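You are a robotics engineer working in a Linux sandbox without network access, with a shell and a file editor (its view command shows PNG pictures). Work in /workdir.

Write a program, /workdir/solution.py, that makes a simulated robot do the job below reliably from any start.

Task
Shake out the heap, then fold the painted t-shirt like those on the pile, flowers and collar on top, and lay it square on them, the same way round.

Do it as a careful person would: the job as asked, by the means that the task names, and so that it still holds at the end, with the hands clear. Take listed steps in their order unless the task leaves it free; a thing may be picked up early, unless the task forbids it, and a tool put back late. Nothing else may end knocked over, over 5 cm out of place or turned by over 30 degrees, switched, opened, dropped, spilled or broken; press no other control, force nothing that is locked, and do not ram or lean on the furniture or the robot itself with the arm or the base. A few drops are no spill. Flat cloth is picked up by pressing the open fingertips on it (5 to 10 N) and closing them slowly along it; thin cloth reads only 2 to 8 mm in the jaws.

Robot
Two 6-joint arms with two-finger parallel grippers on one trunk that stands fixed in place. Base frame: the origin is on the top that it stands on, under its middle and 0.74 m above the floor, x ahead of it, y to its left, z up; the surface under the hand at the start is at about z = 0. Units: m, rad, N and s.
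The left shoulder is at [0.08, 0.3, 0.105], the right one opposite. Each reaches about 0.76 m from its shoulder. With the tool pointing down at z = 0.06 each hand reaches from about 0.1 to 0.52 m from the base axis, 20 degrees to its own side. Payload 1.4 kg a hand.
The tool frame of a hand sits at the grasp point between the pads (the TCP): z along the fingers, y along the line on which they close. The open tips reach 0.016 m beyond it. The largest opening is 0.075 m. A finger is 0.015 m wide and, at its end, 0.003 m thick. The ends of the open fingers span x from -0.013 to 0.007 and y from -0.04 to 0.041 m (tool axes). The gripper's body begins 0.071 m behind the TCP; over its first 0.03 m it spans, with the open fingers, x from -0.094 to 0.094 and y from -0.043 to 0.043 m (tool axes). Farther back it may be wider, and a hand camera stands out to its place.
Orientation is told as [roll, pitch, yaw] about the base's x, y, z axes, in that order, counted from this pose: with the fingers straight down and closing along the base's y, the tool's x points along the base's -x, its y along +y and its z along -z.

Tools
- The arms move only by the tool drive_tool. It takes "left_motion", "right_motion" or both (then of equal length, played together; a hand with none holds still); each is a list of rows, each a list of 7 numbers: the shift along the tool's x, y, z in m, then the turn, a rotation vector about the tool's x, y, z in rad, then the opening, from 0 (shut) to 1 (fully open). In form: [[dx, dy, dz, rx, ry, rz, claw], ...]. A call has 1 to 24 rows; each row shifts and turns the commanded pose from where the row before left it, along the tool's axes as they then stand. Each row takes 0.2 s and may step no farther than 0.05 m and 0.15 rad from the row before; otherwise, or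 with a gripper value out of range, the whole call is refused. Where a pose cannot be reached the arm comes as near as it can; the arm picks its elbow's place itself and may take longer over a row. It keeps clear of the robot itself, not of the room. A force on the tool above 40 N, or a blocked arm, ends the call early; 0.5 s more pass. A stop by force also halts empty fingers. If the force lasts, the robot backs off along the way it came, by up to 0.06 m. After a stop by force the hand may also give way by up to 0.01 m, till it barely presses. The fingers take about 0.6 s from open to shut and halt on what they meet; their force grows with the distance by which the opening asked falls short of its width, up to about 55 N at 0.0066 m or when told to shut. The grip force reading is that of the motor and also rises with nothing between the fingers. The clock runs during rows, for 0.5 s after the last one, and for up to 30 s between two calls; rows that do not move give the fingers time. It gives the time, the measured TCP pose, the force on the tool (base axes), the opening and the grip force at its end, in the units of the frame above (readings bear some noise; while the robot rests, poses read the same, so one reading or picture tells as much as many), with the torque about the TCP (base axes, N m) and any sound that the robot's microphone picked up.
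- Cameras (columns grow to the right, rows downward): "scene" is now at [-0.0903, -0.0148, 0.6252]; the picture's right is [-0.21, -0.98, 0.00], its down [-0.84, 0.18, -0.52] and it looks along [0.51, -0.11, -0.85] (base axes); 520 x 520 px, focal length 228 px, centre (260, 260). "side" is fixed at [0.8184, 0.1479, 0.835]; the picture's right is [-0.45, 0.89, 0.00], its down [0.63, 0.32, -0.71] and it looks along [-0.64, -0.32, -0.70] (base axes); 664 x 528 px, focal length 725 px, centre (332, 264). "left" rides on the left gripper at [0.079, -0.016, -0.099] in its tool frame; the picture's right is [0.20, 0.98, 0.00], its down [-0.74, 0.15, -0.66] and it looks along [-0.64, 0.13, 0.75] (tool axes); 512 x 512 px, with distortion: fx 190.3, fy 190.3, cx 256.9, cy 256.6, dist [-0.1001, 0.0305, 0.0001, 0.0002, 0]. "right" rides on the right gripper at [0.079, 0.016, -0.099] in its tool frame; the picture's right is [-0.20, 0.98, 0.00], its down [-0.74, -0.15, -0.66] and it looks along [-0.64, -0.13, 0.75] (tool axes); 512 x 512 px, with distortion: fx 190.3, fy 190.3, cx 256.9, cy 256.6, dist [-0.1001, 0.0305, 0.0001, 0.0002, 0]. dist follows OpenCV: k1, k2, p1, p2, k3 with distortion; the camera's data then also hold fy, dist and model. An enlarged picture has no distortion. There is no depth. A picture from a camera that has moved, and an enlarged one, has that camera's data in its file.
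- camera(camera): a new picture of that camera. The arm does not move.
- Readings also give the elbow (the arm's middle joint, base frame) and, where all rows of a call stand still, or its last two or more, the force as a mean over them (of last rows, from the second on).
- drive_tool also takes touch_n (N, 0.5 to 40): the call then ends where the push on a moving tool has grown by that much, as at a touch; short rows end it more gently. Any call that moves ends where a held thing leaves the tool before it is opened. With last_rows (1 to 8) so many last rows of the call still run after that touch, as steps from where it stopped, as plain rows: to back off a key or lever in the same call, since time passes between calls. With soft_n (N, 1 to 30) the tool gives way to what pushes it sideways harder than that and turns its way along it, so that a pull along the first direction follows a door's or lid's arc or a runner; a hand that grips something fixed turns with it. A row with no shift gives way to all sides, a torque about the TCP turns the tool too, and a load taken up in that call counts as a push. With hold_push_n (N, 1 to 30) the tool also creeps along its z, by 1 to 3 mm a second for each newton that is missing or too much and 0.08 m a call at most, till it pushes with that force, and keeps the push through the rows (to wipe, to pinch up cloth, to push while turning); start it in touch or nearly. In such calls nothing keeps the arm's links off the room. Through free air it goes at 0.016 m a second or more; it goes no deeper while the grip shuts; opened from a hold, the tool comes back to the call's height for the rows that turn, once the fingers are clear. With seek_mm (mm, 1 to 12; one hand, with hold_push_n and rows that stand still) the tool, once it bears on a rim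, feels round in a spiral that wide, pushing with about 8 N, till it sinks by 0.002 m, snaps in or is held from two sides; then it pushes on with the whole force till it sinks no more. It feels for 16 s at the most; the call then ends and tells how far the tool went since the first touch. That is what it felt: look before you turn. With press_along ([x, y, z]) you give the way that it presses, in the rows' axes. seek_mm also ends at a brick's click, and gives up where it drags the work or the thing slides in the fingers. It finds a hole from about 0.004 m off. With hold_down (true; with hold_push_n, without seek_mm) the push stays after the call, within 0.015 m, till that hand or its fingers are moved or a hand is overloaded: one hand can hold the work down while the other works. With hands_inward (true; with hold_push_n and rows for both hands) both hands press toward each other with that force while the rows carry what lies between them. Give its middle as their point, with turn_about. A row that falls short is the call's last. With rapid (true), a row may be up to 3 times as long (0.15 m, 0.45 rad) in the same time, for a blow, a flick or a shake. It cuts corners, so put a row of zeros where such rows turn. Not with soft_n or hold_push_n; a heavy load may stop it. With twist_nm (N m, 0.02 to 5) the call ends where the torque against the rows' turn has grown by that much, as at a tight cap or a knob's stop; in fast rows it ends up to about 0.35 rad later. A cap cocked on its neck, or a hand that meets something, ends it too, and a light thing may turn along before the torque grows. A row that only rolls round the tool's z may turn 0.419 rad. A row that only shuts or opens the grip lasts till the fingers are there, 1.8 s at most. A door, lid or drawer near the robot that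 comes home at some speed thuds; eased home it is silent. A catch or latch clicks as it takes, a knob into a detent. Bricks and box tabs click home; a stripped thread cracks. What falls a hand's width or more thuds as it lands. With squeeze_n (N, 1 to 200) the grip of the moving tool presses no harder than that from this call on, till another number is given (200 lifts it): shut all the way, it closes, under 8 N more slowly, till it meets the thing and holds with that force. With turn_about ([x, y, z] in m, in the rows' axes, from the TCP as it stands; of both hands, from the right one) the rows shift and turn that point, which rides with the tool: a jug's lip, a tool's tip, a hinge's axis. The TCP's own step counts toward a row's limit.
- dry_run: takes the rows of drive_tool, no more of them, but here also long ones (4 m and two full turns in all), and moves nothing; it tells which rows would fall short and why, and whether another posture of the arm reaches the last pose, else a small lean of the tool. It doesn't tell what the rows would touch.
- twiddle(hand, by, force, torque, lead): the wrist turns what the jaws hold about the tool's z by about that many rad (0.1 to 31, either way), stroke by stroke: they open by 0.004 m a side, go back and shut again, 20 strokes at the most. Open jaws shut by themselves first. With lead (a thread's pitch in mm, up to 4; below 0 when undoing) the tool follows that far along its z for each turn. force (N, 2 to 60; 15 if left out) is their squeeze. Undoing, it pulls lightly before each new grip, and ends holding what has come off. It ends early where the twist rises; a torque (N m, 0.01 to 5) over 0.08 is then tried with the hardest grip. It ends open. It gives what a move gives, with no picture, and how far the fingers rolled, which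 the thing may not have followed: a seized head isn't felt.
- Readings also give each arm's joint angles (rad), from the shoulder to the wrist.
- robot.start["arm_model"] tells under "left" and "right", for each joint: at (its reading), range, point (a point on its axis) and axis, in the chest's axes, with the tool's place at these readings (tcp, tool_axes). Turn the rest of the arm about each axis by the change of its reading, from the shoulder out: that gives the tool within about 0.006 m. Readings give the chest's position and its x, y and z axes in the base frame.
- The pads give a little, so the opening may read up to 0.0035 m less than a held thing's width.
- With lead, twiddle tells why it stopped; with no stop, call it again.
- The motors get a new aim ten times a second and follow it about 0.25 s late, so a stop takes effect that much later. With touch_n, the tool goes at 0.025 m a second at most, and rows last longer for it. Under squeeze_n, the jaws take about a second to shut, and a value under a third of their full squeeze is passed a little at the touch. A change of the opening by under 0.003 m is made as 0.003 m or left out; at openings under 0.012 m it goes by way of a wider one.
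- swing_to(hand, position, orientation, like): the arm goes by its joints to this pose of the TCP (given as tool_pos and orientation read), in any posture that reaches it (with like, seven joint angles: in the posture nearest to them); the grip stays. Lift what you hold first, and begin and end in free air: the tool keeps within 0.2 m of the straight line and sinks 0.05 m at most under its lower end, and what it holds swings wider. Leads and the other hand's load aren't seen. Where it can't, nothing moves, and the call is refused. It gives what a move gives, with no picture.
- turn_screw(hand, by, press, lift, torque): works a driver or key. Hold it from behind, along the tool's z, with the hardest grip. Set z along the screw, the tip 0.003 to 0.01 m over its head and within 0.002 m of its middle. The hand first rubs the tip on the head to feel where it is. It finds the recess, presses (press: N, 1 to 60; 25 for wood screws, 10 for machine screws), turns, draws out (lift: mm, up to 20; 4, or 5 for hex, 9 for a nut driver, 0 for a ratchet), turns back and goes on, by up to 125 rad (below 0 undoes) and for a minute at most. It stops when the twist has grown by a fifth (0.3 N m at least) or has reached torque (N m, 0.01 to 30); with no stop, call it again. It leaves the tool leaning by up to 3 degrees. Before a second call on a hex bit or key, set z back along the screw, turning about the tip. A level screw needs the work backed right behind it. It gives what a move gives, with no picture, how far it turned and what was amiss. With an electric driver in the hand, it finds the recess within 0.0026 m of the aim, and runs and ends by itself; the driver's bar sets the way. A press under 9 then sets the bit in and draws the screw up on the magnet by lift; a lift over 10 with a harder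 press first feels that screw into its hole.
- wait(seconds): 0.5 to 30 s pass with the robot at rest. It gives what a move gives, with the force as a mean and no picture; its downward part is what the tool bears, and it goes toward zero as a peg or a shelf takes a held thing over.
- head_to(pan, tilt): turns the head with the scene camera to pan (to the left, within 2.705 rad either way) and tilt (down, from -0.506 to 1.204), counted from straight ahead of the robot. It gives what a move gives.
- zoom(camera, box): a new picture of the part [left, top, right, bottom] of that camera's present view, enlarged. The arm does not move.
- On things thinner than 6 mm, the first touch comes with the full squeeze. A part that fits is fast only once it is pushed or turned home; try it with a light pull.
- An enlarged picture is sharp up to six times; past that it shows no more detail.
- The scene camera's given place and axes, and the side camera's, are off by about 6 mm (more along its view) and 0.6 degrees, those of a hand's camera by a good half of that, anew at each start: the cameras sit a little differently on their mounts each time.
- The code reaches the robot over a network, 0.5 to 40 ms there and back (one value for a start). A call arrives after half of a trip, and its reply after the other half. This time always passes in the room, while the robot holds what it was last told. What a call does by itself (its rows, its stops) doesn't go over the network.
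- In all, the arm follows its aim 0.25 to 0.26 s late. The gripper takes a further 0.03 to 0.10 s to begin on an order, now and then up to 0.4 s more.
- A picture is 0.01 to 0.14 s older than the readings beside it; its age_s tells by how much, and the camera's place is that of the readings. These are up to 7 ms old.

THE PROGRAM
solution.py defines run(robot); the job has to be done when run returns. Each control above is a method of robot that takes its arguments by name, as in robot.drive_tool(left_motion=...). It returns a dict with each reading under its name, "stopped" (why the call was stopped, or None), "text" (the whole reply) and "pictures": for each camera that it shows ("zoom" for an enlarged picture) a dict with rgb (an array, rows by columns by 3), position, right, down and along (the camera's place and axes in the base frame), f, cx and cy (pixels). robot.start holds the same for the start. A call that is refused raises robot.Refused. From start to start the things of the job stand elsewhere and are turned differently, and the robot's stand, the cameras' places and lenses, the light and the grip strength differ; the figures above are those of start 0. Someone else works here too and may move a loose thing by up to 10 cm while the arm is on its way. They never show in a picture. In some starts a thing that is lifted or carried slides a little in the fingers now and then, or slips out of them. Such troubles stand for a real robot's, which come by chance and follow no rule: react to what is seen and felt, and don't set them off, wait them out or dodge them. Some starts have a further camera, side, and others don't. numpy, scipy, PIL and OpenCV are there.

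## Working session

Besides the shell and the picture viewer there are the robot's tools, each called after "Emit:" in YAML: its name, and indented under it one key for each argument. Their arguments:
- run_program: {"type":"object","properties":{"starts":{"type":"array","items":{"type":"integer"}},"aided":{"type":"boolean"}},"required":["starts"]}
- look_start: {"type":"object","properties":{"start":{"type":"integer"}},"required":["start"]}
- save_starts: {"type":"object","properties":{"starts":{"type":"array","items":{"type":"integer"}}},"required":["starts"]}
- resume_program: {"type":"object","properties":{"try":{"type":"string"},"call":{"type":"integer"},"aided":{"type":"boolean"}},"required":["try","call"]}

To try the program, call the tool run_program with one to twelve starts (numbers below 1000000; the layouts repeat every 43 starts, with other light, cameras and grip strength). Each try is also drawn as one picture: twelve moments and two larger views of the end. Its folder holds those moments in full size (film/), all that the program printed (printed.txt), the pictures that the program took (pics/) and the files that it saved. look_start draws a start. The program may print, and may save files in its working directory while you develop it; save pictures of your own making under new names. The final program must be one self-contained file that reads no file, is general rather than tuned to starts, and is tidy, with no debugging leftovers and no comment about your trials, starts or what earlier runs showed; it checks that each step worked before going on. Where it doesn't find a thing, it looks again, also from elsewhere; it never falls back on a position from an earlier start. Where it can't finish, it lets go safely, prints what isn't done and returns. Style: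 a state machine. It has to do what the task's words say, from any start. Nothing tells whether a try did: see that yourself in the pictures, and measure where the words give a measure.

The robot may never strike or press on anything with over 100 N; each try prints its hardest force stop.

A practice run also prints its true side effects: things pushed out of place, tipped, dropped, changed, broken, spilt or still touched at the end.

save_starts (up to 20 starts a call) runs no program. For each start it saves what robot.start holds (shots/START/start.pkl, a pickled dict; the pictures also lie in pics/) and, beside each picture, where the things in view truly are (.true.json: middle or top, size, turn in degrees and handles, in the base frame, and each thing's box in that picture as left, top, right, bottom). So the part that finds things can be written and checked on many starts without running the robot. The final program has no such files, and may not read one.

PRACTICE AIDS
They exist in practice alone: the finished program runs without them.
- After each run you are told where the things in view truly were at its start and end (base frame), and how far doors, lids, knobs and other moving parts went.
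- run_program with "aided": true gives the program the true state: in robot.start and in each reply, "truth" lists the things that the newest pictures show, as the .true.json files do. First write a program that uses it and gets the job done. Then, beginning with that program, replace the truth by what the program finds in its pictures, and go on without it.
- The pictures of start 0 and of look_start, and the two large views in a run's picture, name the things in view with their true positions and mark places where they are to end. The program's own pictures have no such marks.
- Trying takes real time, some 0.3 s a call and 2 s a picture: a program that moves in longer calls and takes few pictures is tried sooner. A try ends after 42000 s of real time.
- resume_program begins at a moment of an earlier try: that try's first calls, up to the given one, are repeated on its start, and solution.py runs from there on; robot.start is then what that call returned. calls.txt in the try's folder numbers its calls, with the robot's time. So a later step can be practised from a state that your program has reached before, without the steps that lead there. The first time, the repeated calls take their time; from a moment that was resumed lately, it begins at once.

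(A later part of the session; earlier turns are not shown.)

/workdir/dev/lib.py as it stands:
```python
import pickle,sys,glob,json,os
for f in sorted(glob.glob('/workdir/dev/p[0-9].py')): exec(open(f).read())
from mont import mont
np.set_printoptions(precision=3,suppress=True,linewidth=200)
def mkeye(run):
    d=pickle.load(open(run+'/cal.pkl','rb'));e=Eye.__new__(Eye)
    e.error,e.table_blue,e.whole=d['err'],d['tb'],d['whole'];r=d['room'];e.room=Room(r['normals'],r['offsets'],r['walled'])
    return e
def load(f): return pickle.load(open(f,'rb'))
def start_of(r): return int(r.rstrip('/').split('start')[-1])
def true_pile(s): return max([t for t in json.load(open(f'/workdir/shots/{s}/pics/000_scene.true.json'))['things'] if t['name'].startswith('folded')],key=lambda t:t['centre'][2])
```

View /workdir/dev/m.png

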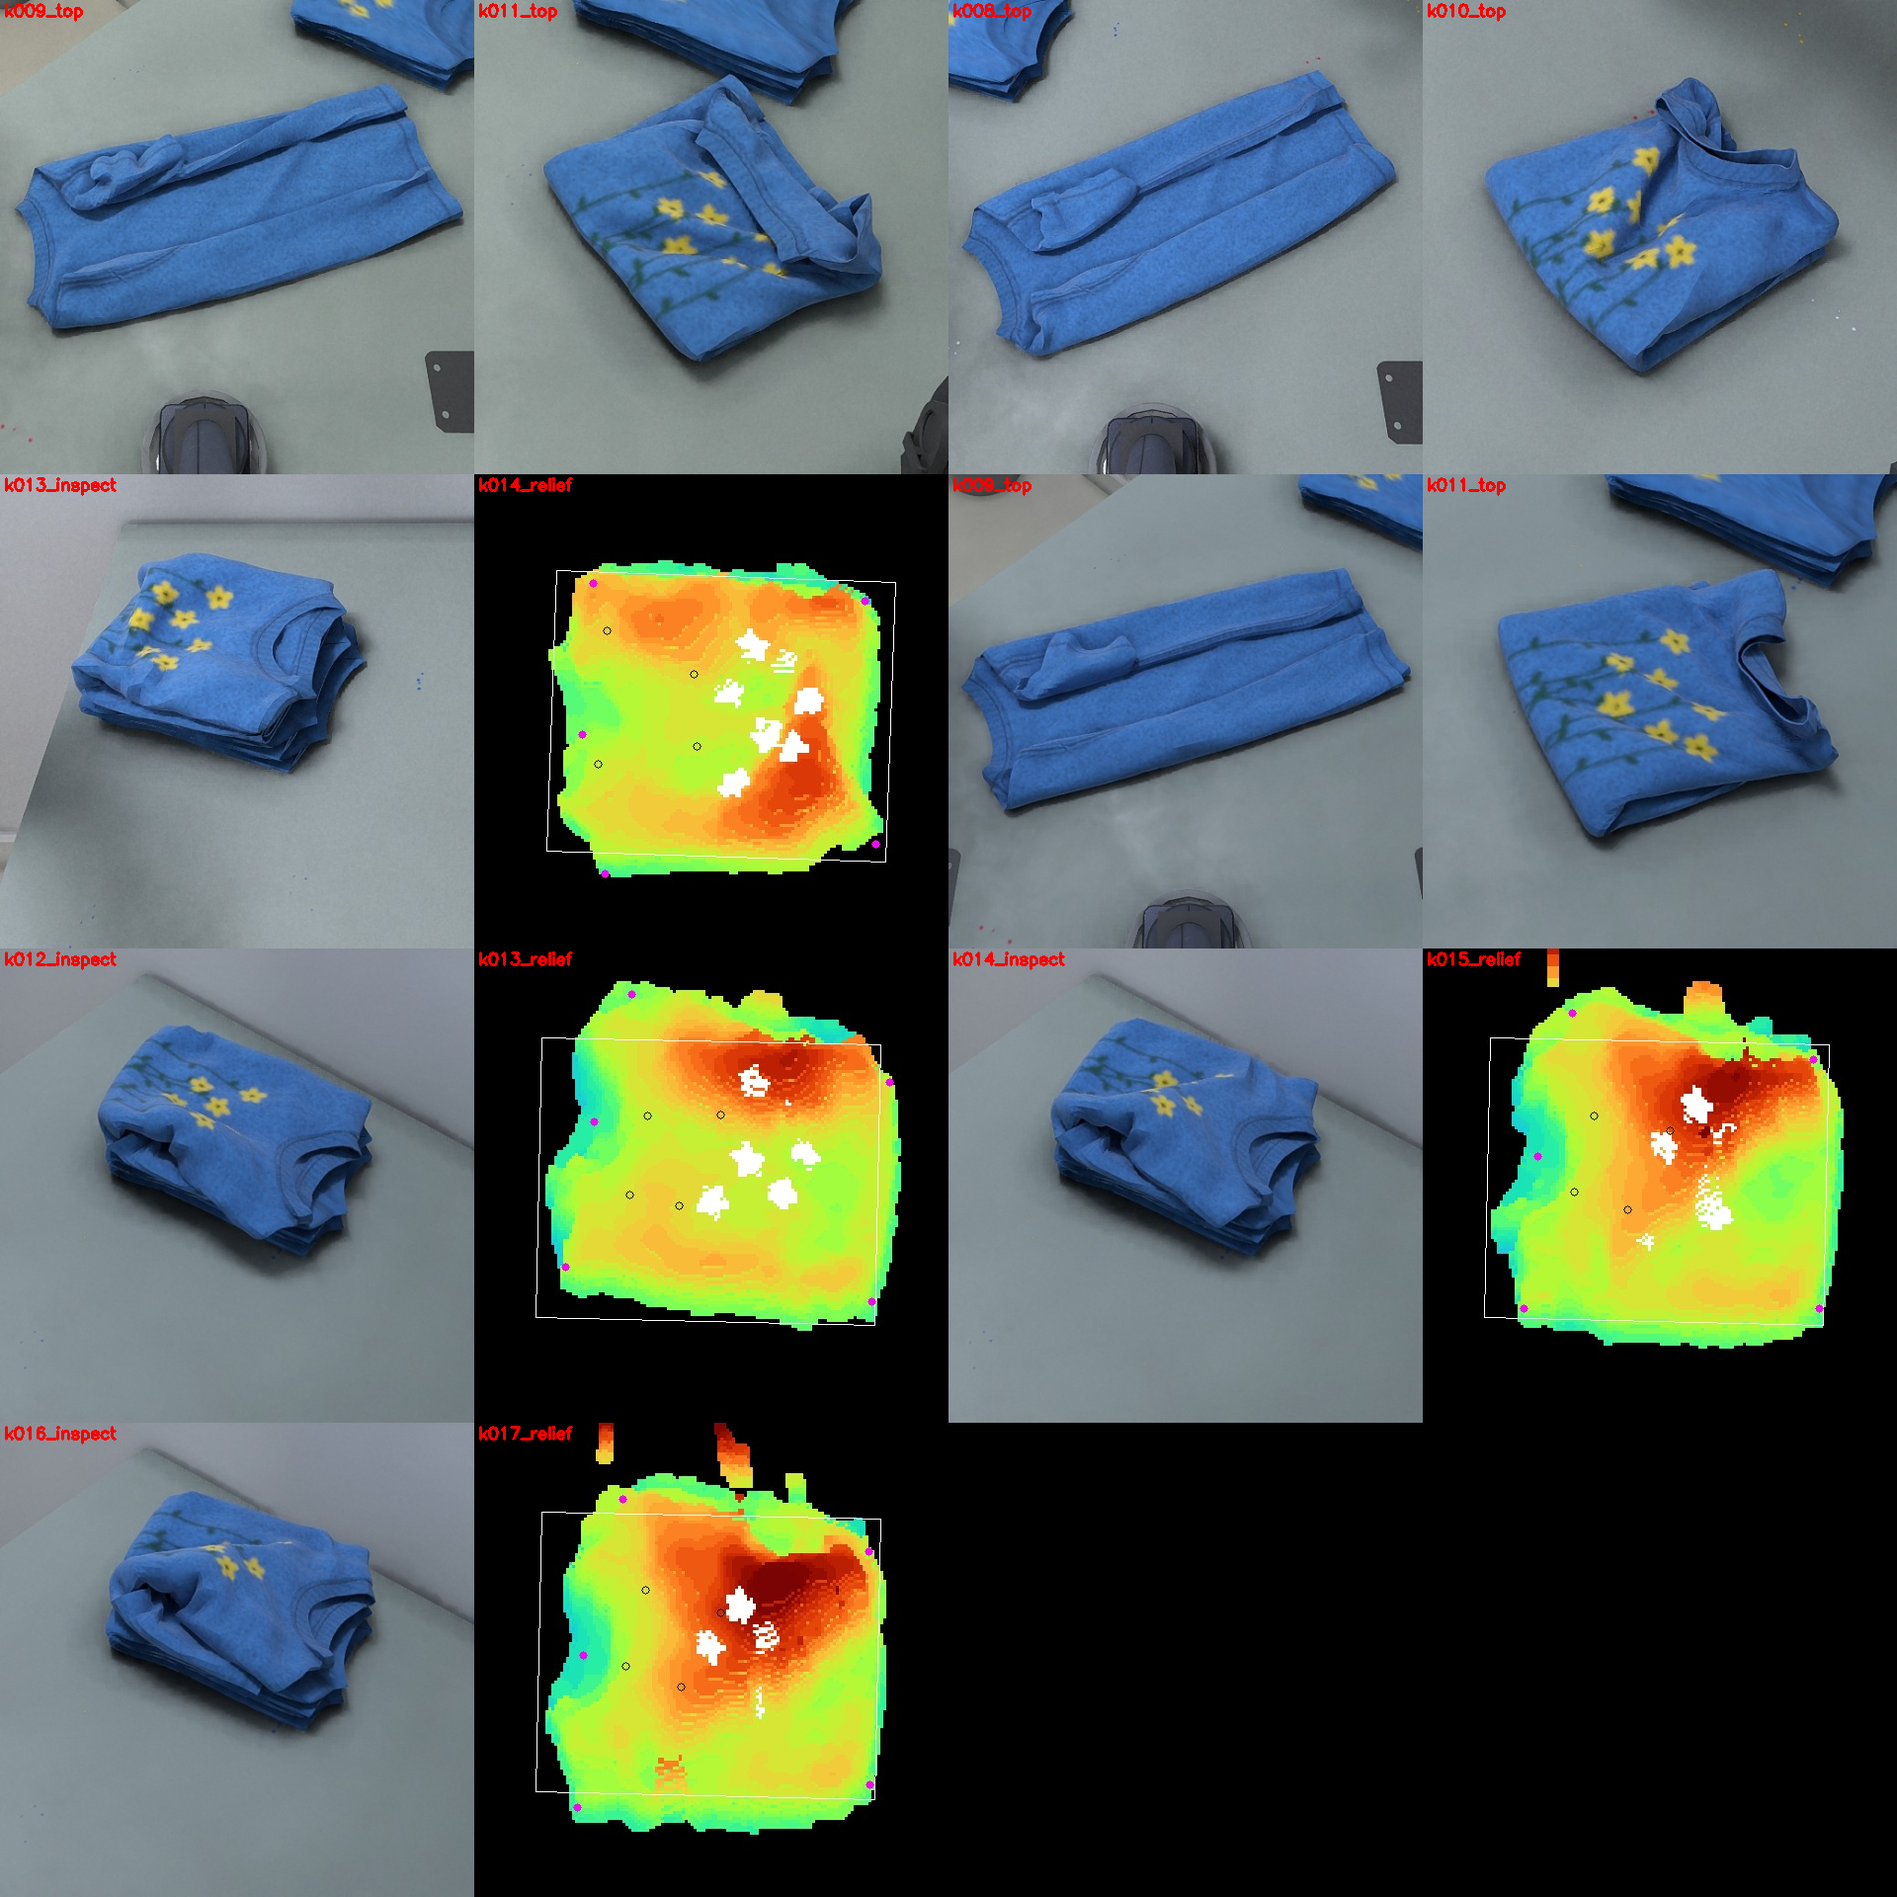

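```bash
cd /workdir/dev && grep -h '^FINAL' ../runs/091_start{9,16}/log.txt | cut -c1-900; sed -n '/STATE fold_half/,/STATE inspect/p' ../runs/091_start9/log.txt | cut -c1-220; cat t57.py
```

```text
FINAL {'name': 'painted t-shirt', 'centre': [0.495, 0.239, 0.057], 'corners': [[0.44, 0.341, 0.053], [0.39, 0.164, 0.065], [0.583, 0.131, 0.05], [0.602, 0.314, 0.054]], 'top_z': 0.092, 'own_corners': [[0.51, 0.142, 0.053], [0.423, 0.167, 0.048], [0.464, 0.218, 0.062], [0.512, 0.21, 0.046]], 'lies_open': 0.26, 'neck': [0.488, 0.136, 0.05]}
FINAL {'name': 'painted t-shirt', 'centre': [0.531, -0.234, 0.057], 'corners': [[0.656, -0.2, 0.058], [0.528, -0.125, 0.066], [0.399, -0.256, 0.048], [0.545, -0.376, 0.062]], 'top_z': 0.098, 'own_corners': [[0.52, -0.316, 0.052], [0.477, -0.282, 0.049], [0.498, -0.237, 0.065], [0.541, -0.289, 0.051]], 'lies_open': 0.27, 'neck': [0.465, -0.316, 0.043]}
FINAL {'name': 'painted t-shirt', 'centre': [0.539, -0.241, 0.057], 'corners': [[0.66, -0.203, 0.055], [0.507, -0.133, 0.058], [0.408, -0.266, 0.056], [0.573, -0.382, 0.054]], 'top_z': 0.102, 'own_corners': [[0.517, -0.317, 0.052], [0.477, -0.283, 0.049], [0.508, -0.241, 0.061], [0.544, -0.29, 0.05]], 'lies_open': 0.28, 'neck': [0.485, -0.329, 0.043]}
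FINAL {'name': 'painted t-shirt', 'centre': [0.544, -0.246, 0.058], 'corners': [[0.661, -0.204, 0.054], [0.519, -0.136, 0.058], [0.415, -0.27, 0.058], [0.589, -0.388, 0.055]], 'top_z': 0.107, 'own_corners': [[0.517, -0.317, 0.052], [0.477, -0.283, 0.05], [0.513, -0.244, 0.053], [0.546, -0.29, 0.05]], 'lies_open': 0.29, 'neck': [0.498, -0.34, 0.043]}
STATE fold_half call 140 t 225.9 wall 3627
  course 1.0 8.7 0.0 [[-0.0, 0.2, -1.5], [0.0, -0.1, -1.2]]
  course 1.4 7.9 0.0 [[0.0, 0.3, -1.7], [0.1, 0.3, 1.4]]
  course 2.1 9.2 0.007 [[0.1, 0.1, 0.9], [0.1, -0.1, -1.1]]
  course 4.2 4.5 0.0 [[0.2, 0.1, 0.6], [0.3, -0.4, -0.8]]
  course 5.2 5.3 0.0 [[0.2, 0.1, 0.8], [0.2, -0.6, -1.2]]
  course 5.9 42.9 0.016 [[0.2, -0.1, -0.3], [0.3, -0.5, -1.0]]
  course 5.9 23.4 0.005 [[0.2, -0.1, -0.3], [0.2, -0.6, -1.2]]
PINCH {'left': (array([0.242, 0.164]), array([-0.01,  0.21, -1.53])), 'right': (array([0.12 , 0.102]), array([ 0.03, -0.1 , -1.24]))}
  faults [0.083, 0.094, 0.016, 0.008, 0.008] {'left': array([0.24, 0.16, 0.06]), 'right': array([0.12, 0.1 , 0.06])}
  [141 drive_tool wall 11 dt 11.4 t 237.3] L [0.248, 0.1659, 0.0683] F[-0.9, 0.7, -0.6] w 0.0301 R [0.1278, 0.0944, 0.0721] F[-1.3, -6.0, -0.8] w 0.0295
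  [lag [ 0. -0.  0.] [-0.  3. -0.] tip [0.242 0.164 0.055] [0.12  0.099 0.055] 0
  [142 drive_tool wall 42 dt 1.8 t 239.1] L [0.2511, 0.1662, 0.0176] F[-0.5, 1.4, 12.2] w 0.0301 R [0.1275, 0.0995, 0.0247] F[0.2, 3.2, 14.4] w 0.0295
  [lag [ -2.   7. -18.] [ -4.  -8. -28.] tip [0.245 0.165 0.004] [0.12  0.105 0.008] 0
  [143 drive_tool wall 94 dt 2.3 t 241.4] L [0.2481, 0.1669, 0.0172] F[0.1, 3.0, 15.0] w 0.003 R [0.1261, 0.0955, 0.0247] F[-0.1, -1.0, 12.1] w 0.0031
  [lag [  1.   8. -19.] [ -3.  -5. -30.] tip [0.242 0.165 0.004] [0.119 0.1   0.008] 0
  [144 drive_tool wall 49 dt 1.1 t 242.5] L [0.2476, 0.1655, 0.0365] F[-1.0, 0.2, -2.4] w 0.0029 R [0.1268, 0.0985, 0.0429] F[0.1, -2.5, -0.9] w 0.0027
  [lag [ 1. -0.  2.] [ 0.  1. -1.] tip [0.241 0.164 0.023] [0.119 0.103 0.026] 0
  [145 drive_tool wall 159 dt 4.6 t 247.1] L [0.4063, -0.1423, 0.0717] F[-5.8, 5.7, -1.6] w 0.0029 R [0.2757, -0.213, 0.0706] F[0.1, 1.3, 0.6] w 0.0027
  [lag [-0. -4. -2.] [ 1. -0.  1.] tip [ 0.404 -0.142  0.054] [ 0.276 -0.214  0.052] 0
  [146 drive_tool wall 53 dt 1.2 t 248.3] L [0.4308, -0.1897, 0.0505] F[-6.2, 6.4, -1.2] w 0.0029 R [0.2998, -0.2592, 0.0482] F[0.4, 0.3, 2.1] w 0.0027
  [lag [-3. -3. -5.] [-0. -0. -0.] tip [ 0.431 -0.192  0.033] [ 0.301 -0.264  0.031] 0
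  [147 drive_tool wall 106 dt 2.6 t 250.9] L [0.4518, -0.2357, 0.0917] F[-5.7, 5.7, -0.9] w 0.0301 R [0.3184, -0.302, 0.0914] F[0.2, -1.1, 0.8] w 0.0296
  [lag [-4. -3. -0.] [ 2. -0.  1.] tip [ 0.455 -0.241  0.075] [ 0.322 -0.312  0.079] 0
STATE judge call 147 t 250.9 wall 4150
  [148 drive_tool wall 159 dt 5.2 t 256.1] L [0.3432, 0.4133, 0.1177] F[1.5, 0.3, 0.3] w 0.0301 R [0.5637, -0.1519, 0.1699] F[-5.9, -2.2, -3.4] w 0.0296
  [lag [-5.  3. -0.] [ 2.  2. -1.] tip [0.341 0.413 0.1  ] [ 0.574 -0.142  0.161] 0
TRUTH [[0.409, -0.244, 0.026], [0.341, -0.277, 0.006], [0.33, -0.206, 0.022], [0.364, -0.196, 0.005]] [0.375, -0.222, 0.05] 0.24 0.069
LOOK judge  area 0.038 pile [0.492 0.225] 168
KEEP k009_judge 149
BOX [ 0.345 -0.183] -150.0 [0.182 0.212 0.895 0.005]
KEEP k010_top 
STATE stack call 150 t 256.1 wall 4311
  route -1 True [ 0.395 -0.15  -3.142] 2.1
  course 1.0 12.7 0.0 [[0.0, 0.2, -1.8], [0.0, -0.0, -0.5]]
  course 2.4 10.3 0.0 [[0.0, 0.1, -1.8], [-0.0, 0.3, -1.6]]
  course 2.6 9.9 0.0 [[0.1, 0.2, 1.2], [-0.0, 0.3, -1.6]]
  course 2.8 7.5 0.0 [[0.1, 0.2, 0.8], [-0.0, 0.2, -1.4]]
  route -1 True [ 0.36  -0.185 -2.618] 2.9
PINCH {'left': (array([ 0.361, -0.073]), array([ 0.04,  0.21, -1.77])), 'right': (array([ 0.242, -0.142]), array([ 0.  , -0.  , -0.51]))}
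  faults [0.036, 0.094, 0.029] {'left': array([ 0.36, -0.07,  0.06]), 'right': array([ 0.24, -0.14,  0.06])}
SETBACK the arms have no clear way
STATE recover call 150 t 256.1 wall 4320
STATE judge call 150 t 256.1 wall 4320
TRUTH [[0.409, -0.244, 0.026], [0.341, -0.277, 0.006], [0.33, -0.206, 0.022], [0.364, -0.196, 0.005]] [0.375, -0.222, 0.05] 0.24 0.069
LOOK judge  area 0.038 pile [0.492 0.225] 168
KEEP k011_judge 151
BOX [ 0.345 -0.183] -150.0 [0.182 0.212 0.894 0.005]
KEEP k012_top 
STATE stack call 152 t 256.1 wall 4331
  route -1 True [ 0.395 -0.15  -3.142] 2.8
  course 2.6 8.4 0.0 [[0.1, 0.2, 1.0], [0.0, 0.3, -1.6]]
  course 3.1 6.8 0.0 [[0.2, 0.2, 0.7], [-0.0, 0.1, -1.2]]
  course 3.3 12.2 0.001 [[0.0, 0.1, -1.8], [-0.1, 0.2, -1.0]]
  course 3.5 7.2 0.0 [[0.2, -0.1, -0.4], [0.1, 0.4, -1.8]]
  route 1 True [ 0.395 -0.15  -3.142] 3.4
PINCH {'left': (array([ 0.364, -0.078]), array([0.11, 0.18, 1.02])), 'right': (array([ 0.245, -0.147]), array([ 0.  ,  0.31, -1.58]))}
  [153 drive_tool wall 10 dt 19.9 t 276.0] L [0.3687, -0.0842, 0.0816] F[0.7, 0.0, 1.1] w 0.039 R [0.2421, -0.1472, 0.0736] F[-0.7, -2.0, 0.4] w 0.0403
  [lag [-3. -1. -7.] [ 2. -0. -1.] tip [ 0.367 -0.077  0.062] [ 0.243 -0.147  0.056] 0
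  [154 drive_tool wall 49 dt 1.7 t 277.7] L [0.3654, -0.0832, 0.025] F[2.2, -2.2, 11.4] w 0.039 R [0.2445, -0.1451, 0.0224] F[-2.8, 1.1, 12.7] w 0.0401
  [lag [-10.   5. -31.] [ -8.   2. -20.] tip [ 0.364 -0.076  0.006] [ 0.246 -0.145  0.005] 0
  [155 drive_tool wall 117 dt 2.4 t 280.1] L [0.3669, -0.0858, 0.0254] F[-0.4, 2.5, 8.7] w 0.0072 R [0.2544, -0.1397, 0.0227] F[-0.7, 0.8, 12.4] w 0.0067
  [lag [-12.   9. -34.] [-19.  -3. -22.] tip [ 0.365 -0.079  0.006] [ 0.256 -0.139  0.005] 0
  [156 drive_tool wall 52 dt 1.1 t 281.2] L [0.3617, -0.0859, 0.0437] F[-5.8, 5.8, -2.0] w 0.0069 R [0.2501, -0.1462, 0.043] F[0.6, -0.3, -1.8] w 0.0064
  [lag [1. 0. 1.] [-5. -1. -0.] tip [ 0.36  -0.079  0.024] [ 0.252 -0.146  0.025] 0
  [157 drive_tool wall 189 dt 4.9 t 286.1] L [0.5468, 0.1783, 0.1306] F[2.1, -0.1, 0.9] w 0.0065 R [0.4188, 0.1787, 0.1245] F[-2.6, -6.2, -2.3] w 0.0062
  [lag [ 8. -2.  6.] [-8. 11.  3.] tip [0.545 0.175 0.114] [0.42  0.194 0.117] 0
  [158 drive_tool wall 64 dt 1.5 t 287.6] L [0.5651, 0.2719, 0.134] F[-8.2, -1.5, -3.6] w 0.0065 R [0.4405, 0.2675, 0.1226] F[-3.3, -10.3, -2.6] w 0.006
  [lag [9. 1. 3.] [-12.  11.   1.] tip [0.565 0.268 0.117] [0.441 0.285 0.119] 0
  [159 drive_tool wall 64 dt 1.4 t 289.0] L [0.573, 0.3045, 0.0823] F[0.8, -0.4, 1.0] w 0.0065 R [0.4485, 0.3015, 0.079] F[4.4, 4.6, 0.6] w 0.006
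  [lag [ 7. -1. -0.] [-12.   7. -12.] tip [0.573 0.301 0.065] [0.448 0.32  0.077] 0
  [160 drive_tool wall 211 dt 7.7 t 296.7] L [0.5797, 0.3048, 0.1437] F[-6.3, -0.9, -2.6] w 0.0296 R [0.4385, 0.3081, 0.1214] F[0.2, -0.1, -1.0] w 0.0298
  [lag [-1. -1.  2.] [-2.  1.  7.] tip [0.581 0.301 0.126] [0.438 0.326 0.121] 0
STATE inspect call 160 t 296.7 wall 5092
"""shirt and hands against the estimated and the true pile"""
exec(open('lib.py').read())
import re
for f in sys.argv[1:]:
    pts,yl,truth,pd=load(f)[:4];A=turn(2,pd['angle'])[:2,:2];o=lambda c:(1000*(np.array(c[:2])-pd['middle'])@A).round().astype(int).tolist()
    t=[x for x in truth if x['name'].startswith('painted t')][0];P=sorted([x for x in truth if x['name'].startswith('folded')],key=lambda x:-x['centre'][2])
    log=open(os.path.dirname(f)+'/log.txt').read();log=log[:log.index('KEEP '+os.path.basename(f)[:-4])]
    seg=log[log.rindex('STATE stack'):log.rindex('STATE inspect')] if 'STATE stack' in log else ''
    tips=[[list(map(float,x.split())) for x in re.findall(r'\[([-\d. ]+)\]',l.split('tip')[1])] for l in seg.split('\n') if '[lag' in l]
    print(f[8:-11],'slabs',[(o(p['centre']),round(float(np.degrees(wrap(np.radians(p['yaw'])-pd['angle']))))) for p in P],'centre',o(t['centre']),'corners',[o(c) for c in t['corners']],'neck',o(t['neck']),'hands',[o(c) for c in tips[-2]] if tips else '')
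```

```bash
cd /workdir/dev && sed -n '/STATE fold_half/,/STATE inspect/p' ../runs/091_start16/log.txt | cut -c1-220;  sed -n '/STATE fold_half/,$p' ../runs/091_start1/log.txt | cut -c1-220; grep LOOK ../runs/091_start5/log.txt
```

```text
STATE fold_half call 168 t 253.8 wall 4542
  course 1.1 5.8 0.005 [[0.0, 0.1, -1.7], [0.1, 0.1, 0.8]]
  course 1.3 6.2 0.0 [[-0.0, 0.2, -1.5], [0.1, -0.3, -1.3]]
  course 1.7 3.8 0.0 [[-0.0, -0.2, 1.5], [0.4, -0.0, -0.1]]
PINCH {'left': (array([0.15 , 0.144]), array([-0.01, -0.21,  1.52])), 'right': (array([0.278, 0.186]), array([ 0.42, -0.04, -0.09]))}
  [169 drive_tool wall 6 dt 6.6 t 260.4] L [0.1439, 0.1411, 0.0731] F[0.8, 0.1, 1.1] w 0.0389 R [0.2788, 0.1752, 0.0637] F[2.2, 5.3, 1.2] w 0.04
  [lag [-0. -0. -3.] [-1.  2.  6.] tip [0.15  0.144 0.058] [0.279 0.184 0.049] 0
  [170 drive_tool wall 35 dt 1.7 t 262.1] L [0.143, 0.1401, 0.02] F[-2.4, -1.6, 15.7] w 0.0387 R [0.278, 0.1785, 0.0204] F[0.9, 3.3, 11.3] w 0.04
  [lag [ -8.  -0. -17.] [-10. -19. -40.] tip [0.15  0.143 0.005] [0.278 0.188 0.006] 0
  [171 drive_tool wall 97 dt 2.3 t 264.4] L [0.1456, 0.1427, 0.0196] F[-1.5, 0.4, 15.1] w 0.0058 R [0.2846, 0.1778, 0.0204] F[0.1, 1.5, 11.1] w 0.0032
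  [lag [-12.  -3. -18.] [-18. -21. -43.] tip [0.153 0.145 0.005] [0.285 0.187 0.006] 0
  [172 drive_tool wall 55 dt 1.5 t 265.9] L [0.1459, 0.1409, 0.041] F[0.2, 1.6, -1.0] w 0.0034 R [0.279, 0.1776, 0.0392] F[2.0, 4.2, 0.7] w 0.003
  [lag [-3.  0. -1.] [-2.  1.  0.] tip [0.153 0.144 0.026] [0.279 0.187 0.025] 0
  [173 drive_tool wall 159 dt 4.4 t 270.3] L [0.2406, -0.1662, 0.069] F[-0.9, 5.3, -1.5] w 0.0034 R [0.3777, -0.1525, 0.059] F[-5.5, 1.5, -1.2] w 0.003
  [lag [-1. -6. -2.] [1. 1. 0.] tip [ 0.246 -0.168  0.054] [ 0.38  -0.138  0.052] 0
  [174 drive_tool wall 45 dt 1.1 t 271.4] L [0.2564, -0.2162, 0.0479] F[-2.6, 8.6, -1.7] w 0.0034 R [0.3883, -0.2001, 0.0408] F[-1.1, 0.7, 0.1] w 0.0029
  [lag [-4. -5. -6.] [ 4. -2. -2.] tip [ 0.263 -0.22   0.033] [ 0.393 -0.187  0.032] 0
  [175 drive_tool wall 78 dt 2.3 t 273.7] L [0.2651, -0.2689, 0.0828] F[-1.5, 4.4, -0.9] w 0.0297 R [0.4085, -0.2537, 0.0899] F[-2.2, 2.0, -0.9] w 0.0298
  [lag [ 4. -2.  3.] [-0. -0. -2.] tip [ 0.272 -0.277  0.071] [ 0.414 -0.242  0.081] 0
STATE judge call 175 t 273.7 wall 5019
  [176 drive_tool wall 22 dt 3.5 t 277.2] L [0.3165, 0.2959, 0.1734] F[-1.7, 1.2, -2.8] w 0.0297 R [0.3331, -0.4166, 0.1144] F[0.2, 1.6, -0.5] w 0.0298
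  [lag [-1.  1.  2.] [-2. -0.  2.] tip [0.321 0.299 0.158] [ 0.339 -0.417  0.098] 0
TRUTH [[0.359, -0.219, 0.014], [0.322, -0.232, 0.011], [0.275, -0.191, 0.028], [0.354, -0.182, 0.009]] [0.313, -0.215, 0.039] 0.24 0.064
LOOK judge  area 0.037 pile [ 0.54  -0.263] 154
KEEP k010_judge 177
BOX [ 0.317 -0.166] -161.0 [0.18  0.218 0.862 0.005]
KEEP k011_top 
STATE stack call 178 t 277.2 wall 5044
  route 1 True [ 0.29  -0.185  1.047] 8.3
  course 2.5 18.8 0.0 [[0.3, 0.3, 0.9], [-0.0, -0.1, 1.4]]
  route 1 True [ 0.22  -0.185  1.571] 9.2
PINCH {'left': (array([ 0.222, -0.103]), array([0.26, 0.33, 0.87])), 'right': (array([ 0.351, -0.057]), array([-0.02, -0.1 ,  1.4 ]))}
  faults [0.08, 0.037, 0.097, 0.011, 0.011] {'left': array([ 0.22, -0.1 ,  0.06]), 'right': array([ 0.35, -0.06,  0.06])}
  [179 drive_tool wall 5 dt 6.2 t 283.4] L [0.2233, -0.0964, 0.0702] F[-2.2, 4.5, -1.1] w 0.0398 R [0.3513, -0.0657, 0.0709] F[-2.6, -2.0, 0.0] w 0.0391
  [lag [-3. -3. -0.] [ 1.  2. -1.] tip [ 0.225 -0.1    0.055] [ 0.35  -0.059  0.056] 0
  [180 drive_tool wall 41 dt 1.7 t 285.1] L [0.2207, -0.1038, 0.0258] F[-2.6, 5.4, 9.9] w 0.0396 R [0.3542, -0.0629, 0.0216] F[1.5, -0.2, 10.4] w 0.0391
  [lag [ -7.  18. -35.] [ -2.  -7. -27.] tip [ 0.222 -0.107  0.011] [ 0.353 -0.056  0.007] 0
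  [181 drive_tool wall 85 dt 2.3 t 287.4] L [0.2299, -0.1101, 0.0259] F[1.4, 0.9, 11.5] w 0.0083 R [0.3486, -0.0666, 0.0212] F[-1.5, -2.4, 11.0] w 0.0061
  [lag [-18.  26. -37.] [  4.  -4. -28.] tip [ 0.232 -0.114  0.011] [ 0.347 -0.06   0.006] 0
  [182 drive_tool wall 54 dt 1.2 t 288.6] L [0.2262, -0.1041, 0.0408] F[2.6, -3.7, -0.3] w 0.0079 R [0.3494, -0.066, 0.0367] F[2.6, 1.9, 0.6] w 0.0057
  [lag [-9.  2. -1.] [4. 4. 3.] tip [ 0.228 -0.107  0.026] [ 0.348 -0.06   0.022] 0
  [183 drive_tool wall 143 dt 5.3 t 293.9] L [0.3476, -0.2495, 0.0633] F[-4.9, 4.7, -1.2] w 0.0073 R [0.4123, -0.3698, 0.0596] F[0.4, 2.6, 2.0] w 0.0034
  [184 drive_tool wall 64 dt 2.9 t 296.8] L [0.424, -0.2263, 0.1263] F[-3.5, 2.9, -3.1] w 0.0072 R [0.5347, -0.3059, 0.1262] F[-7.8, 2.0, -2.1] w 0.0033
  [lag [-8.  0.  3.] [13. -4.  5.] tip [ 0.428 -0.237  0.117] [ 0.542 -0.299  0.115] 0
  [185 drive_tool wall 26 dt 1.1 t 297.9] L [0.5022, -0.159, 0.1293] F[4.4, -3.4, -1.0] w 0.007 R [0.6115, -0.2346, 0.1341] F[-0.9, 1.6, -0.8] w 0.0033
  [lag [-8. -0.  3.] [12. -8. -0.] tip [ 0.508 -0.169  0.12 ] [ 0.619 -0.226  0.125] 0
  [186 drive_tool wall 30 dt 1.2 t 299.1] L [0.5162, -0.1358, 0.0859] F[-6.8, 3.5, -2.5] w 0.007 R [0.6288, -0.2122, 0.0734] F[3.5, -0.5, 1.9] w 0.0033
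  [lag [-8.  1. -8.] [ 8. -5.  1.] tip [ 0.521 -0.144  0.076] [ 0.636 -0.204  0.064] 0
  [187 drive_tool wall 40 dt 2.4 t 301.5] L [0.512, -0.1058, 0.1299] F[-0.4, 0.5, -0.3] w 0.03 R [0.6232, -0.2293, 0.129] F[-1.8, 0.2, -1.3] w 0.0297
  [lag [-0.  1.  3.] [-2. -1.  4.] tip [ 0.517 -0.114  0.12 ] [ 0.631 -0.221  0.12 ] 0
STATE inspect call 187 t 301.5 wall 5534
STATE fold_half call 166 t 268.8 wall 4303
  course 1.0 6.0 0.0 [[-0.0, 0.2, -1.4], [0.0, -0.0, 0.7]]
  course 1.1 7.9 0.01 [[-0.1, 0.2, -1.3], [0.1, -0.3, -1.2]]
  course 1.5 3.6 0.0 [[0.0, -0.0, 1.1], [0.3, -0.0, -0.1]]
  course 3.1 3.4 0.0 [[0.1, -0.4, -1.2], [0.4, -0.2, -0.5]]
  course 3.5 5.1 0.0 [[0.1, 0.1, 0.9], [0.2, -0.4, -1.1]]
  course 4.2 8.5 0.0 [[0.1, -0.0, -0.1], [0.2, -0.5, -1.1]]
  course 5.1 7.6 0.001 [[0.1, 0.3, 1.3], [0.1, -0.2, -1.1]]
  course 5.6 9.6 0.018 [[0.1, 0.3, 1.3], [0.1, 0.6, 1.4]]
PINCH {'left': (array([0.136, 0.118]), array([ 0.  , -0.  ,  1.08])), 'right': (array([0.268, 0.162]), array([ 0.31, -0.02, -0.06]))}
  faults [0.032, 0.032, 0.125, 0.008, 0.008] {'left': array([0.14, 0.12, 0.06]), 'right': array([0.27, 0.16, 0.06])}
  [167 drive_tool wall 10 dt 11.6 t 280.4] L [0.1371, 0.127, 0.0708] F[0.2, 1.1, -0.5] w 0.0302 R [0.2577, 0.1691, 0.0774] F[0.5, 0.8, 1.0] w 0.0295
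  [lag [-1. -4.  0.] [-1.  3. -0.] tip [0.137 0.122 0.055] [0.269 0.159 0.055] 0
  [168 drive_tool wall 43 dt 1.7 t 282.1] L [0.1358, 0.1198, 0.0178] F[0.1, -1.0, 12.9] w 0.0302 R [0.2566, 0.1734, 0.0337] F[1.1, 2.4, 12.8] w 0.0295
  [lag [ -5.   1. -13.] [ -8. -14. -41.] tip [0.136 0.114 0.002] [0.268 0.164 0.012] 0
  [169 drive_tool wall 102 dt 2.3 t 284.4] L [0.136, 0.1218, 0.0166] F[-2.1, 0.0, 11.4] w 0.0029 R [0.2543, 0.1741, 0.0331] F[0.9, 1.3, 13.1] w 0.0034
  [lag [ -6.  -0. -13.] [ -7. -16. -43.] tip [0.136 0.116 0.001] [0.266 0.165 0.011] 0
  [170 drive_tool wall 45 dt 1.3 t 285.7] L [0.1367, 0.1221, 0.0412] F[-0.8, 1.2, 0.0] w 0.0027 R [0.256, 0.1734, 0.0462] F[2.7, 5.9, 0.9] w 0.0032
  [lag [-2. -3. -0.] [-1.  1.  1.] tip [0.137 0.117 0.025] [0.267 0.163 0.024] 0
  [171 drive_tool wall 161 dt 4.7 t 290.4] L [0.2223, -0.1856, 0.0652] F[-1.1, 6.2, -1.6] w 0.0025 R [0.359, -0.173, 0.0677] F[-0.2, 0.1, 0.6] w 0.0032
  [lag [ 0. -5. -0.] [ 1. -0. -1.] tip [ 0.219 -0.197  0.052] [ 0.362 -0.172  0.054] 0
  [172 drive_tool wall 50 dt 1.3 t 291.7] L [0.2375, -0.2361, 0.0456] F[-1.1, 4.6, -0.6] w 0.0025 R [0.3725, -0.2259, 0.0441] F[0.4, -0.2, 1.5] w 0.0032
  [lag [-2. -4. -4.] [ 2. -0. -1.] tip [ 0.234 -0.249  0.033] [ 0.375 -0.225  0.03 ] 0
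  [173 drive_tool wall 78 dt 2.1 t 293.8] L [0.2485, -0.2875, 0.077] F[-0.8, 0.5, -1.9] w 0.0301 R [0.387, -0.2813, 0.0881] F[-1.9, 1.3, -1.1] w 0.0302
  [lag [ 3. -2.  8.] [2. 0. 2.] tip [ 0.244 -0.304  0.069] [ 0.389 -0.278  0.077] 0
STATE judge call 173 t 293.8 wall 4800
  [174 drive_tool wall 36 dt 3.4 t 297.2] L [0.3123, 0.3012, 0.1755] F[0.0, -0.2, -0.9] w 0.0301 R [0.3481, -0.382, 0.1161] F[0.9, -2.1, 0.2] w 0.0302
  [lag [-0.  0. -1.] [ 1. -1.  0.] tip [0.32  0.3   0.161] [ 0.346 -0.387  0.1  ] 0
TRUTH [[0.405, -0.237, 0.012], [0.298, -0.28, 0.006], [0.259, -0.275, 0.023], [0.315, -0.19, 0.005]] [0.283, -0.215, 0.035] 0.24 0.061
LOOK judge  area 0.035 pile [ 0.513 -0.234] 157
KEEP k010_judge 175
BOX [ 0.286 -0.192] -149.0 [0.183 0.182 0.952 0.014]
KEEP k011_top 
LOOK judge  area 0.036 pile [0.6   0.162] 188
LOOK shake_out  area 0.065 pile [0.6   0.162] 188
LOOK judge 4.6 area 0.082 pile [0.6   0.162] 188
LOOK shake_out  area 0.061 pile [0.6   0.162] 188
LOOK judge 2.0 area 0.095 pile [0.6   0.162] 188
LOOK judge 7.1 area 0.126 pile [0.591 0.175] 181
LOOK judge 2.1 area 0.124 pile [0.591 0.175] 181
LOOK judge 3.3 area 0.113 pile [0.591 0.175] 181
```

```bash
cd /workdir/dev && cat e6.py; echo ----; cat e4.py | head -40; ls ../runs | tail -70 | tr '\n' ' '; sed -n 160,168p ../runs/091_start1/calls.txt | cut -c1-150; cat fake.py | head -50
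```

```text
def run(robot):
    out=[]
    for pan in (-1.6,1.6,0.0):
        robot.head_to(pan=pan,tilt=0.98);out.append(robot.camera(camera='scene')['pictures']['scene'])
    pickle.dump(out,open('pans.pkl','wb'))
----
def run(robot):
    robot=Spy(robot)
    eye=Eye(robot);room=eye.room
    print('ROOM',room.normals.round(3).tolist(),room.offsets,room.walled)
    arms=Arms(robot,Room(room.normals,room.offsets+5,room.walled))
    def goq(qs):
        way=[(*forward('right',np.array(q))[:2],0.0) for q in qs]
        rows=arms.rows({'right':way},0.0499,0.149)['right']
        for f in range(0,len(rows),24):
            arms.reply=robot.drive_tool(right_motion=rows[f:f+24])
            if arms.reply['stopped'] or 'out of reach' in arms.reply['text']:
                arms.sent['right']=arms.reading('right');return False
        arms.sent['right']=way[-1][:2]
        return 'leant' not in arms.reply['text']
    def qnow(): return inverse('right',*arms.sent['right'])
    arms.move(leg(left=([0.2,0.45,0.1],None,None)))
    def Q(sw,q2,fore): return np.array([sw,q2,fore-q2,min(1.2,2.3-fore),0,0])
    goq(np.linspace(qnow(),Q(0.3,0.7,1.6),10))
    for fore in (1.7,1.3,0.95):
        for sw in (0.6,0.35,0.15,0.0):
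            q2s=np.arange(min(0.7,fore-0.55),-0.45,-0.07)
            goq(np.linspace(qnow(),Q(0.6,q2s[0],fore),5));goq(np.linspace(qnow(),Q(sw,q2s[0],fore),5))
            done=[]
            for q2 in q2s:
                ok=goq([Q(sw,q2,fore)]);done.append(q2)
                q=inverse('right',*arms.reading('right'))
                if not ok: break
            b=forward('right',q)[2]
            print('PROBE',fore,sw,'free' if ok else 'HIT',q[:3],'hump',b[4],'clear',round(room.clearance(b),3))
            goq([Q(sw,q2,fore) for q2 in done[::-1]])
    robot.head_to(pan=-1.2,tilt=0.5);keep('shelf',robot.camera(camera='scene')['pictures']['scene'])
060_start8 061_start8 062_start8 063_start8 064_start13 065_start17 066_start13 067_start17 068_start8 069_start13 070_start17 071_start8 072_start13 073_start13 074_start17 075_start17 076_start8 077_start8 078_start8 079_start13 080_start17 081_start1 082_start5 083_start8 084_start13 085_start17 086_start1 087_start5 088_start11 088_start16 088_start18 088_start2 088_start23 088_start9 089_start0 089_start10 089_start11 089_start12 089_start14 089_start18 089_start19 089_start2 089_start21 089_start23 089_start3 089_start4 090_start0 090_start10 090_start11 090_start13 090_start15 090_start16 090_start2 090_start20 090_start23 090_start32 090_start7 090_start9 091_start1 091_start13 091_start16 091_start17 091_start20 091_start22 091_start24 091_start5 091_start6 091_start7 091_start8 091_start9 160 260.9 s drive_tool
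161 262.9 s drive_tool
162 263.7 s drive_tool
163 266.6 s drive_tool
164 268.8 s drive_tool
165 268.8 s zoom
166 269.1 s zoom
167 280.4 s drive_tool
168 282.1 s drive_tool
"""A kinematic stand-in robot for catching plain programming errors before a real try."""
import pickle,sys,os,numpy as np,cv2
from scipy.spatial.transform import Rotation as Rot
class Fake:
    class Refused(Exception): pass
    def __init__(s,start,pic=None):
        s.start=pickle.load(open(f'/workdir/shots/{start}/start.pkl','rb'));s.start['truth']=__import__('json').load(open(f'/workdir/shots/{start}/pics/000_scene.true.json'))['things'];s.o=dict(s.start);s.pic=pic or s.start['pictures']['scene'];s.t=0;g=sorted(__import__('glob').glob(f'/workdir/runs/*_start{start}/k002_heap.pkl'));s.pic=pickle.load(open(g[0],'rb'))['pic'] if g else s.pic;s.cmd={}
    def head_to(s,**k): return dict(s.o)
    def wait(s,**k): return dict(s.o)
    def camera(s,**k): return dict(pictures={k['camera']:s.pic},text='')
    def zoom(s,camera,box):
        k=520/(box[2]-box[0]);p=dict(s.pic)
        p['rgb']=cv2.warpAffine(p['rgb'],np.array([[k,0,-box[0]*k],[0,k,-box[1]*k]]),(520,520));p['f']*=k;p['cx']=(p['cx']-box[0])*k;p['cy']=(p['cy']-box[1])*k
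        return dict(pictures={'zoom':p},text='')
    def drive_tool(s,**k):
        D=np.diag([-1.,1,-1]);m=3 if k.get('rapid') else 1
        for h in('left','right'):
            if h+'_motion' not in k: continue
            p=np.array(s.cmd.get(h,s.o[h+'_tool_pos']));R=Rot.from_euler('xyz',s.o[h+'_orientation']).as_matrix()@D
            assert 1<=len(k[h+'_motion'])<=24
            for r in k[h+'_motion']:
                assert np.linalg.norm(r[:3])<=0.05*m and np.linalg.norm(r[3:6])<=0.15*m,r
                p=p+R@r[:3];R=R@Rot.from_rotvec(r[3:6]).as_matrix()
            
            s.cmd[h]=p.copy();p[2]=max(p[2],0.016);s.o[h+'_tool_pos']=p.round(4).tolist();s.o[h+'_orientation']=Rot.from_matrix(R@D).as_euler('xyz').tolist();s.o[h+'_grip_width']=round(max(0.003,r[6]*0.075),4)
            n=len(k[h+'_motion'])
        s.t+=0.5+0.2*n;s.o['clock']=round(s.t,1)
        return dict(s.o)
if __name__=='__main__':
    st=int(sys.argv[1]);d=f'/tmp/fake_start{st}';os.makedirs(d,exist_ok=True);os.chdir(d)
    for f in os.listdir(d): os.remove(f)
    sys.path.insert(0,'/workdir');import solution
    solution.run(Fake(st))
```

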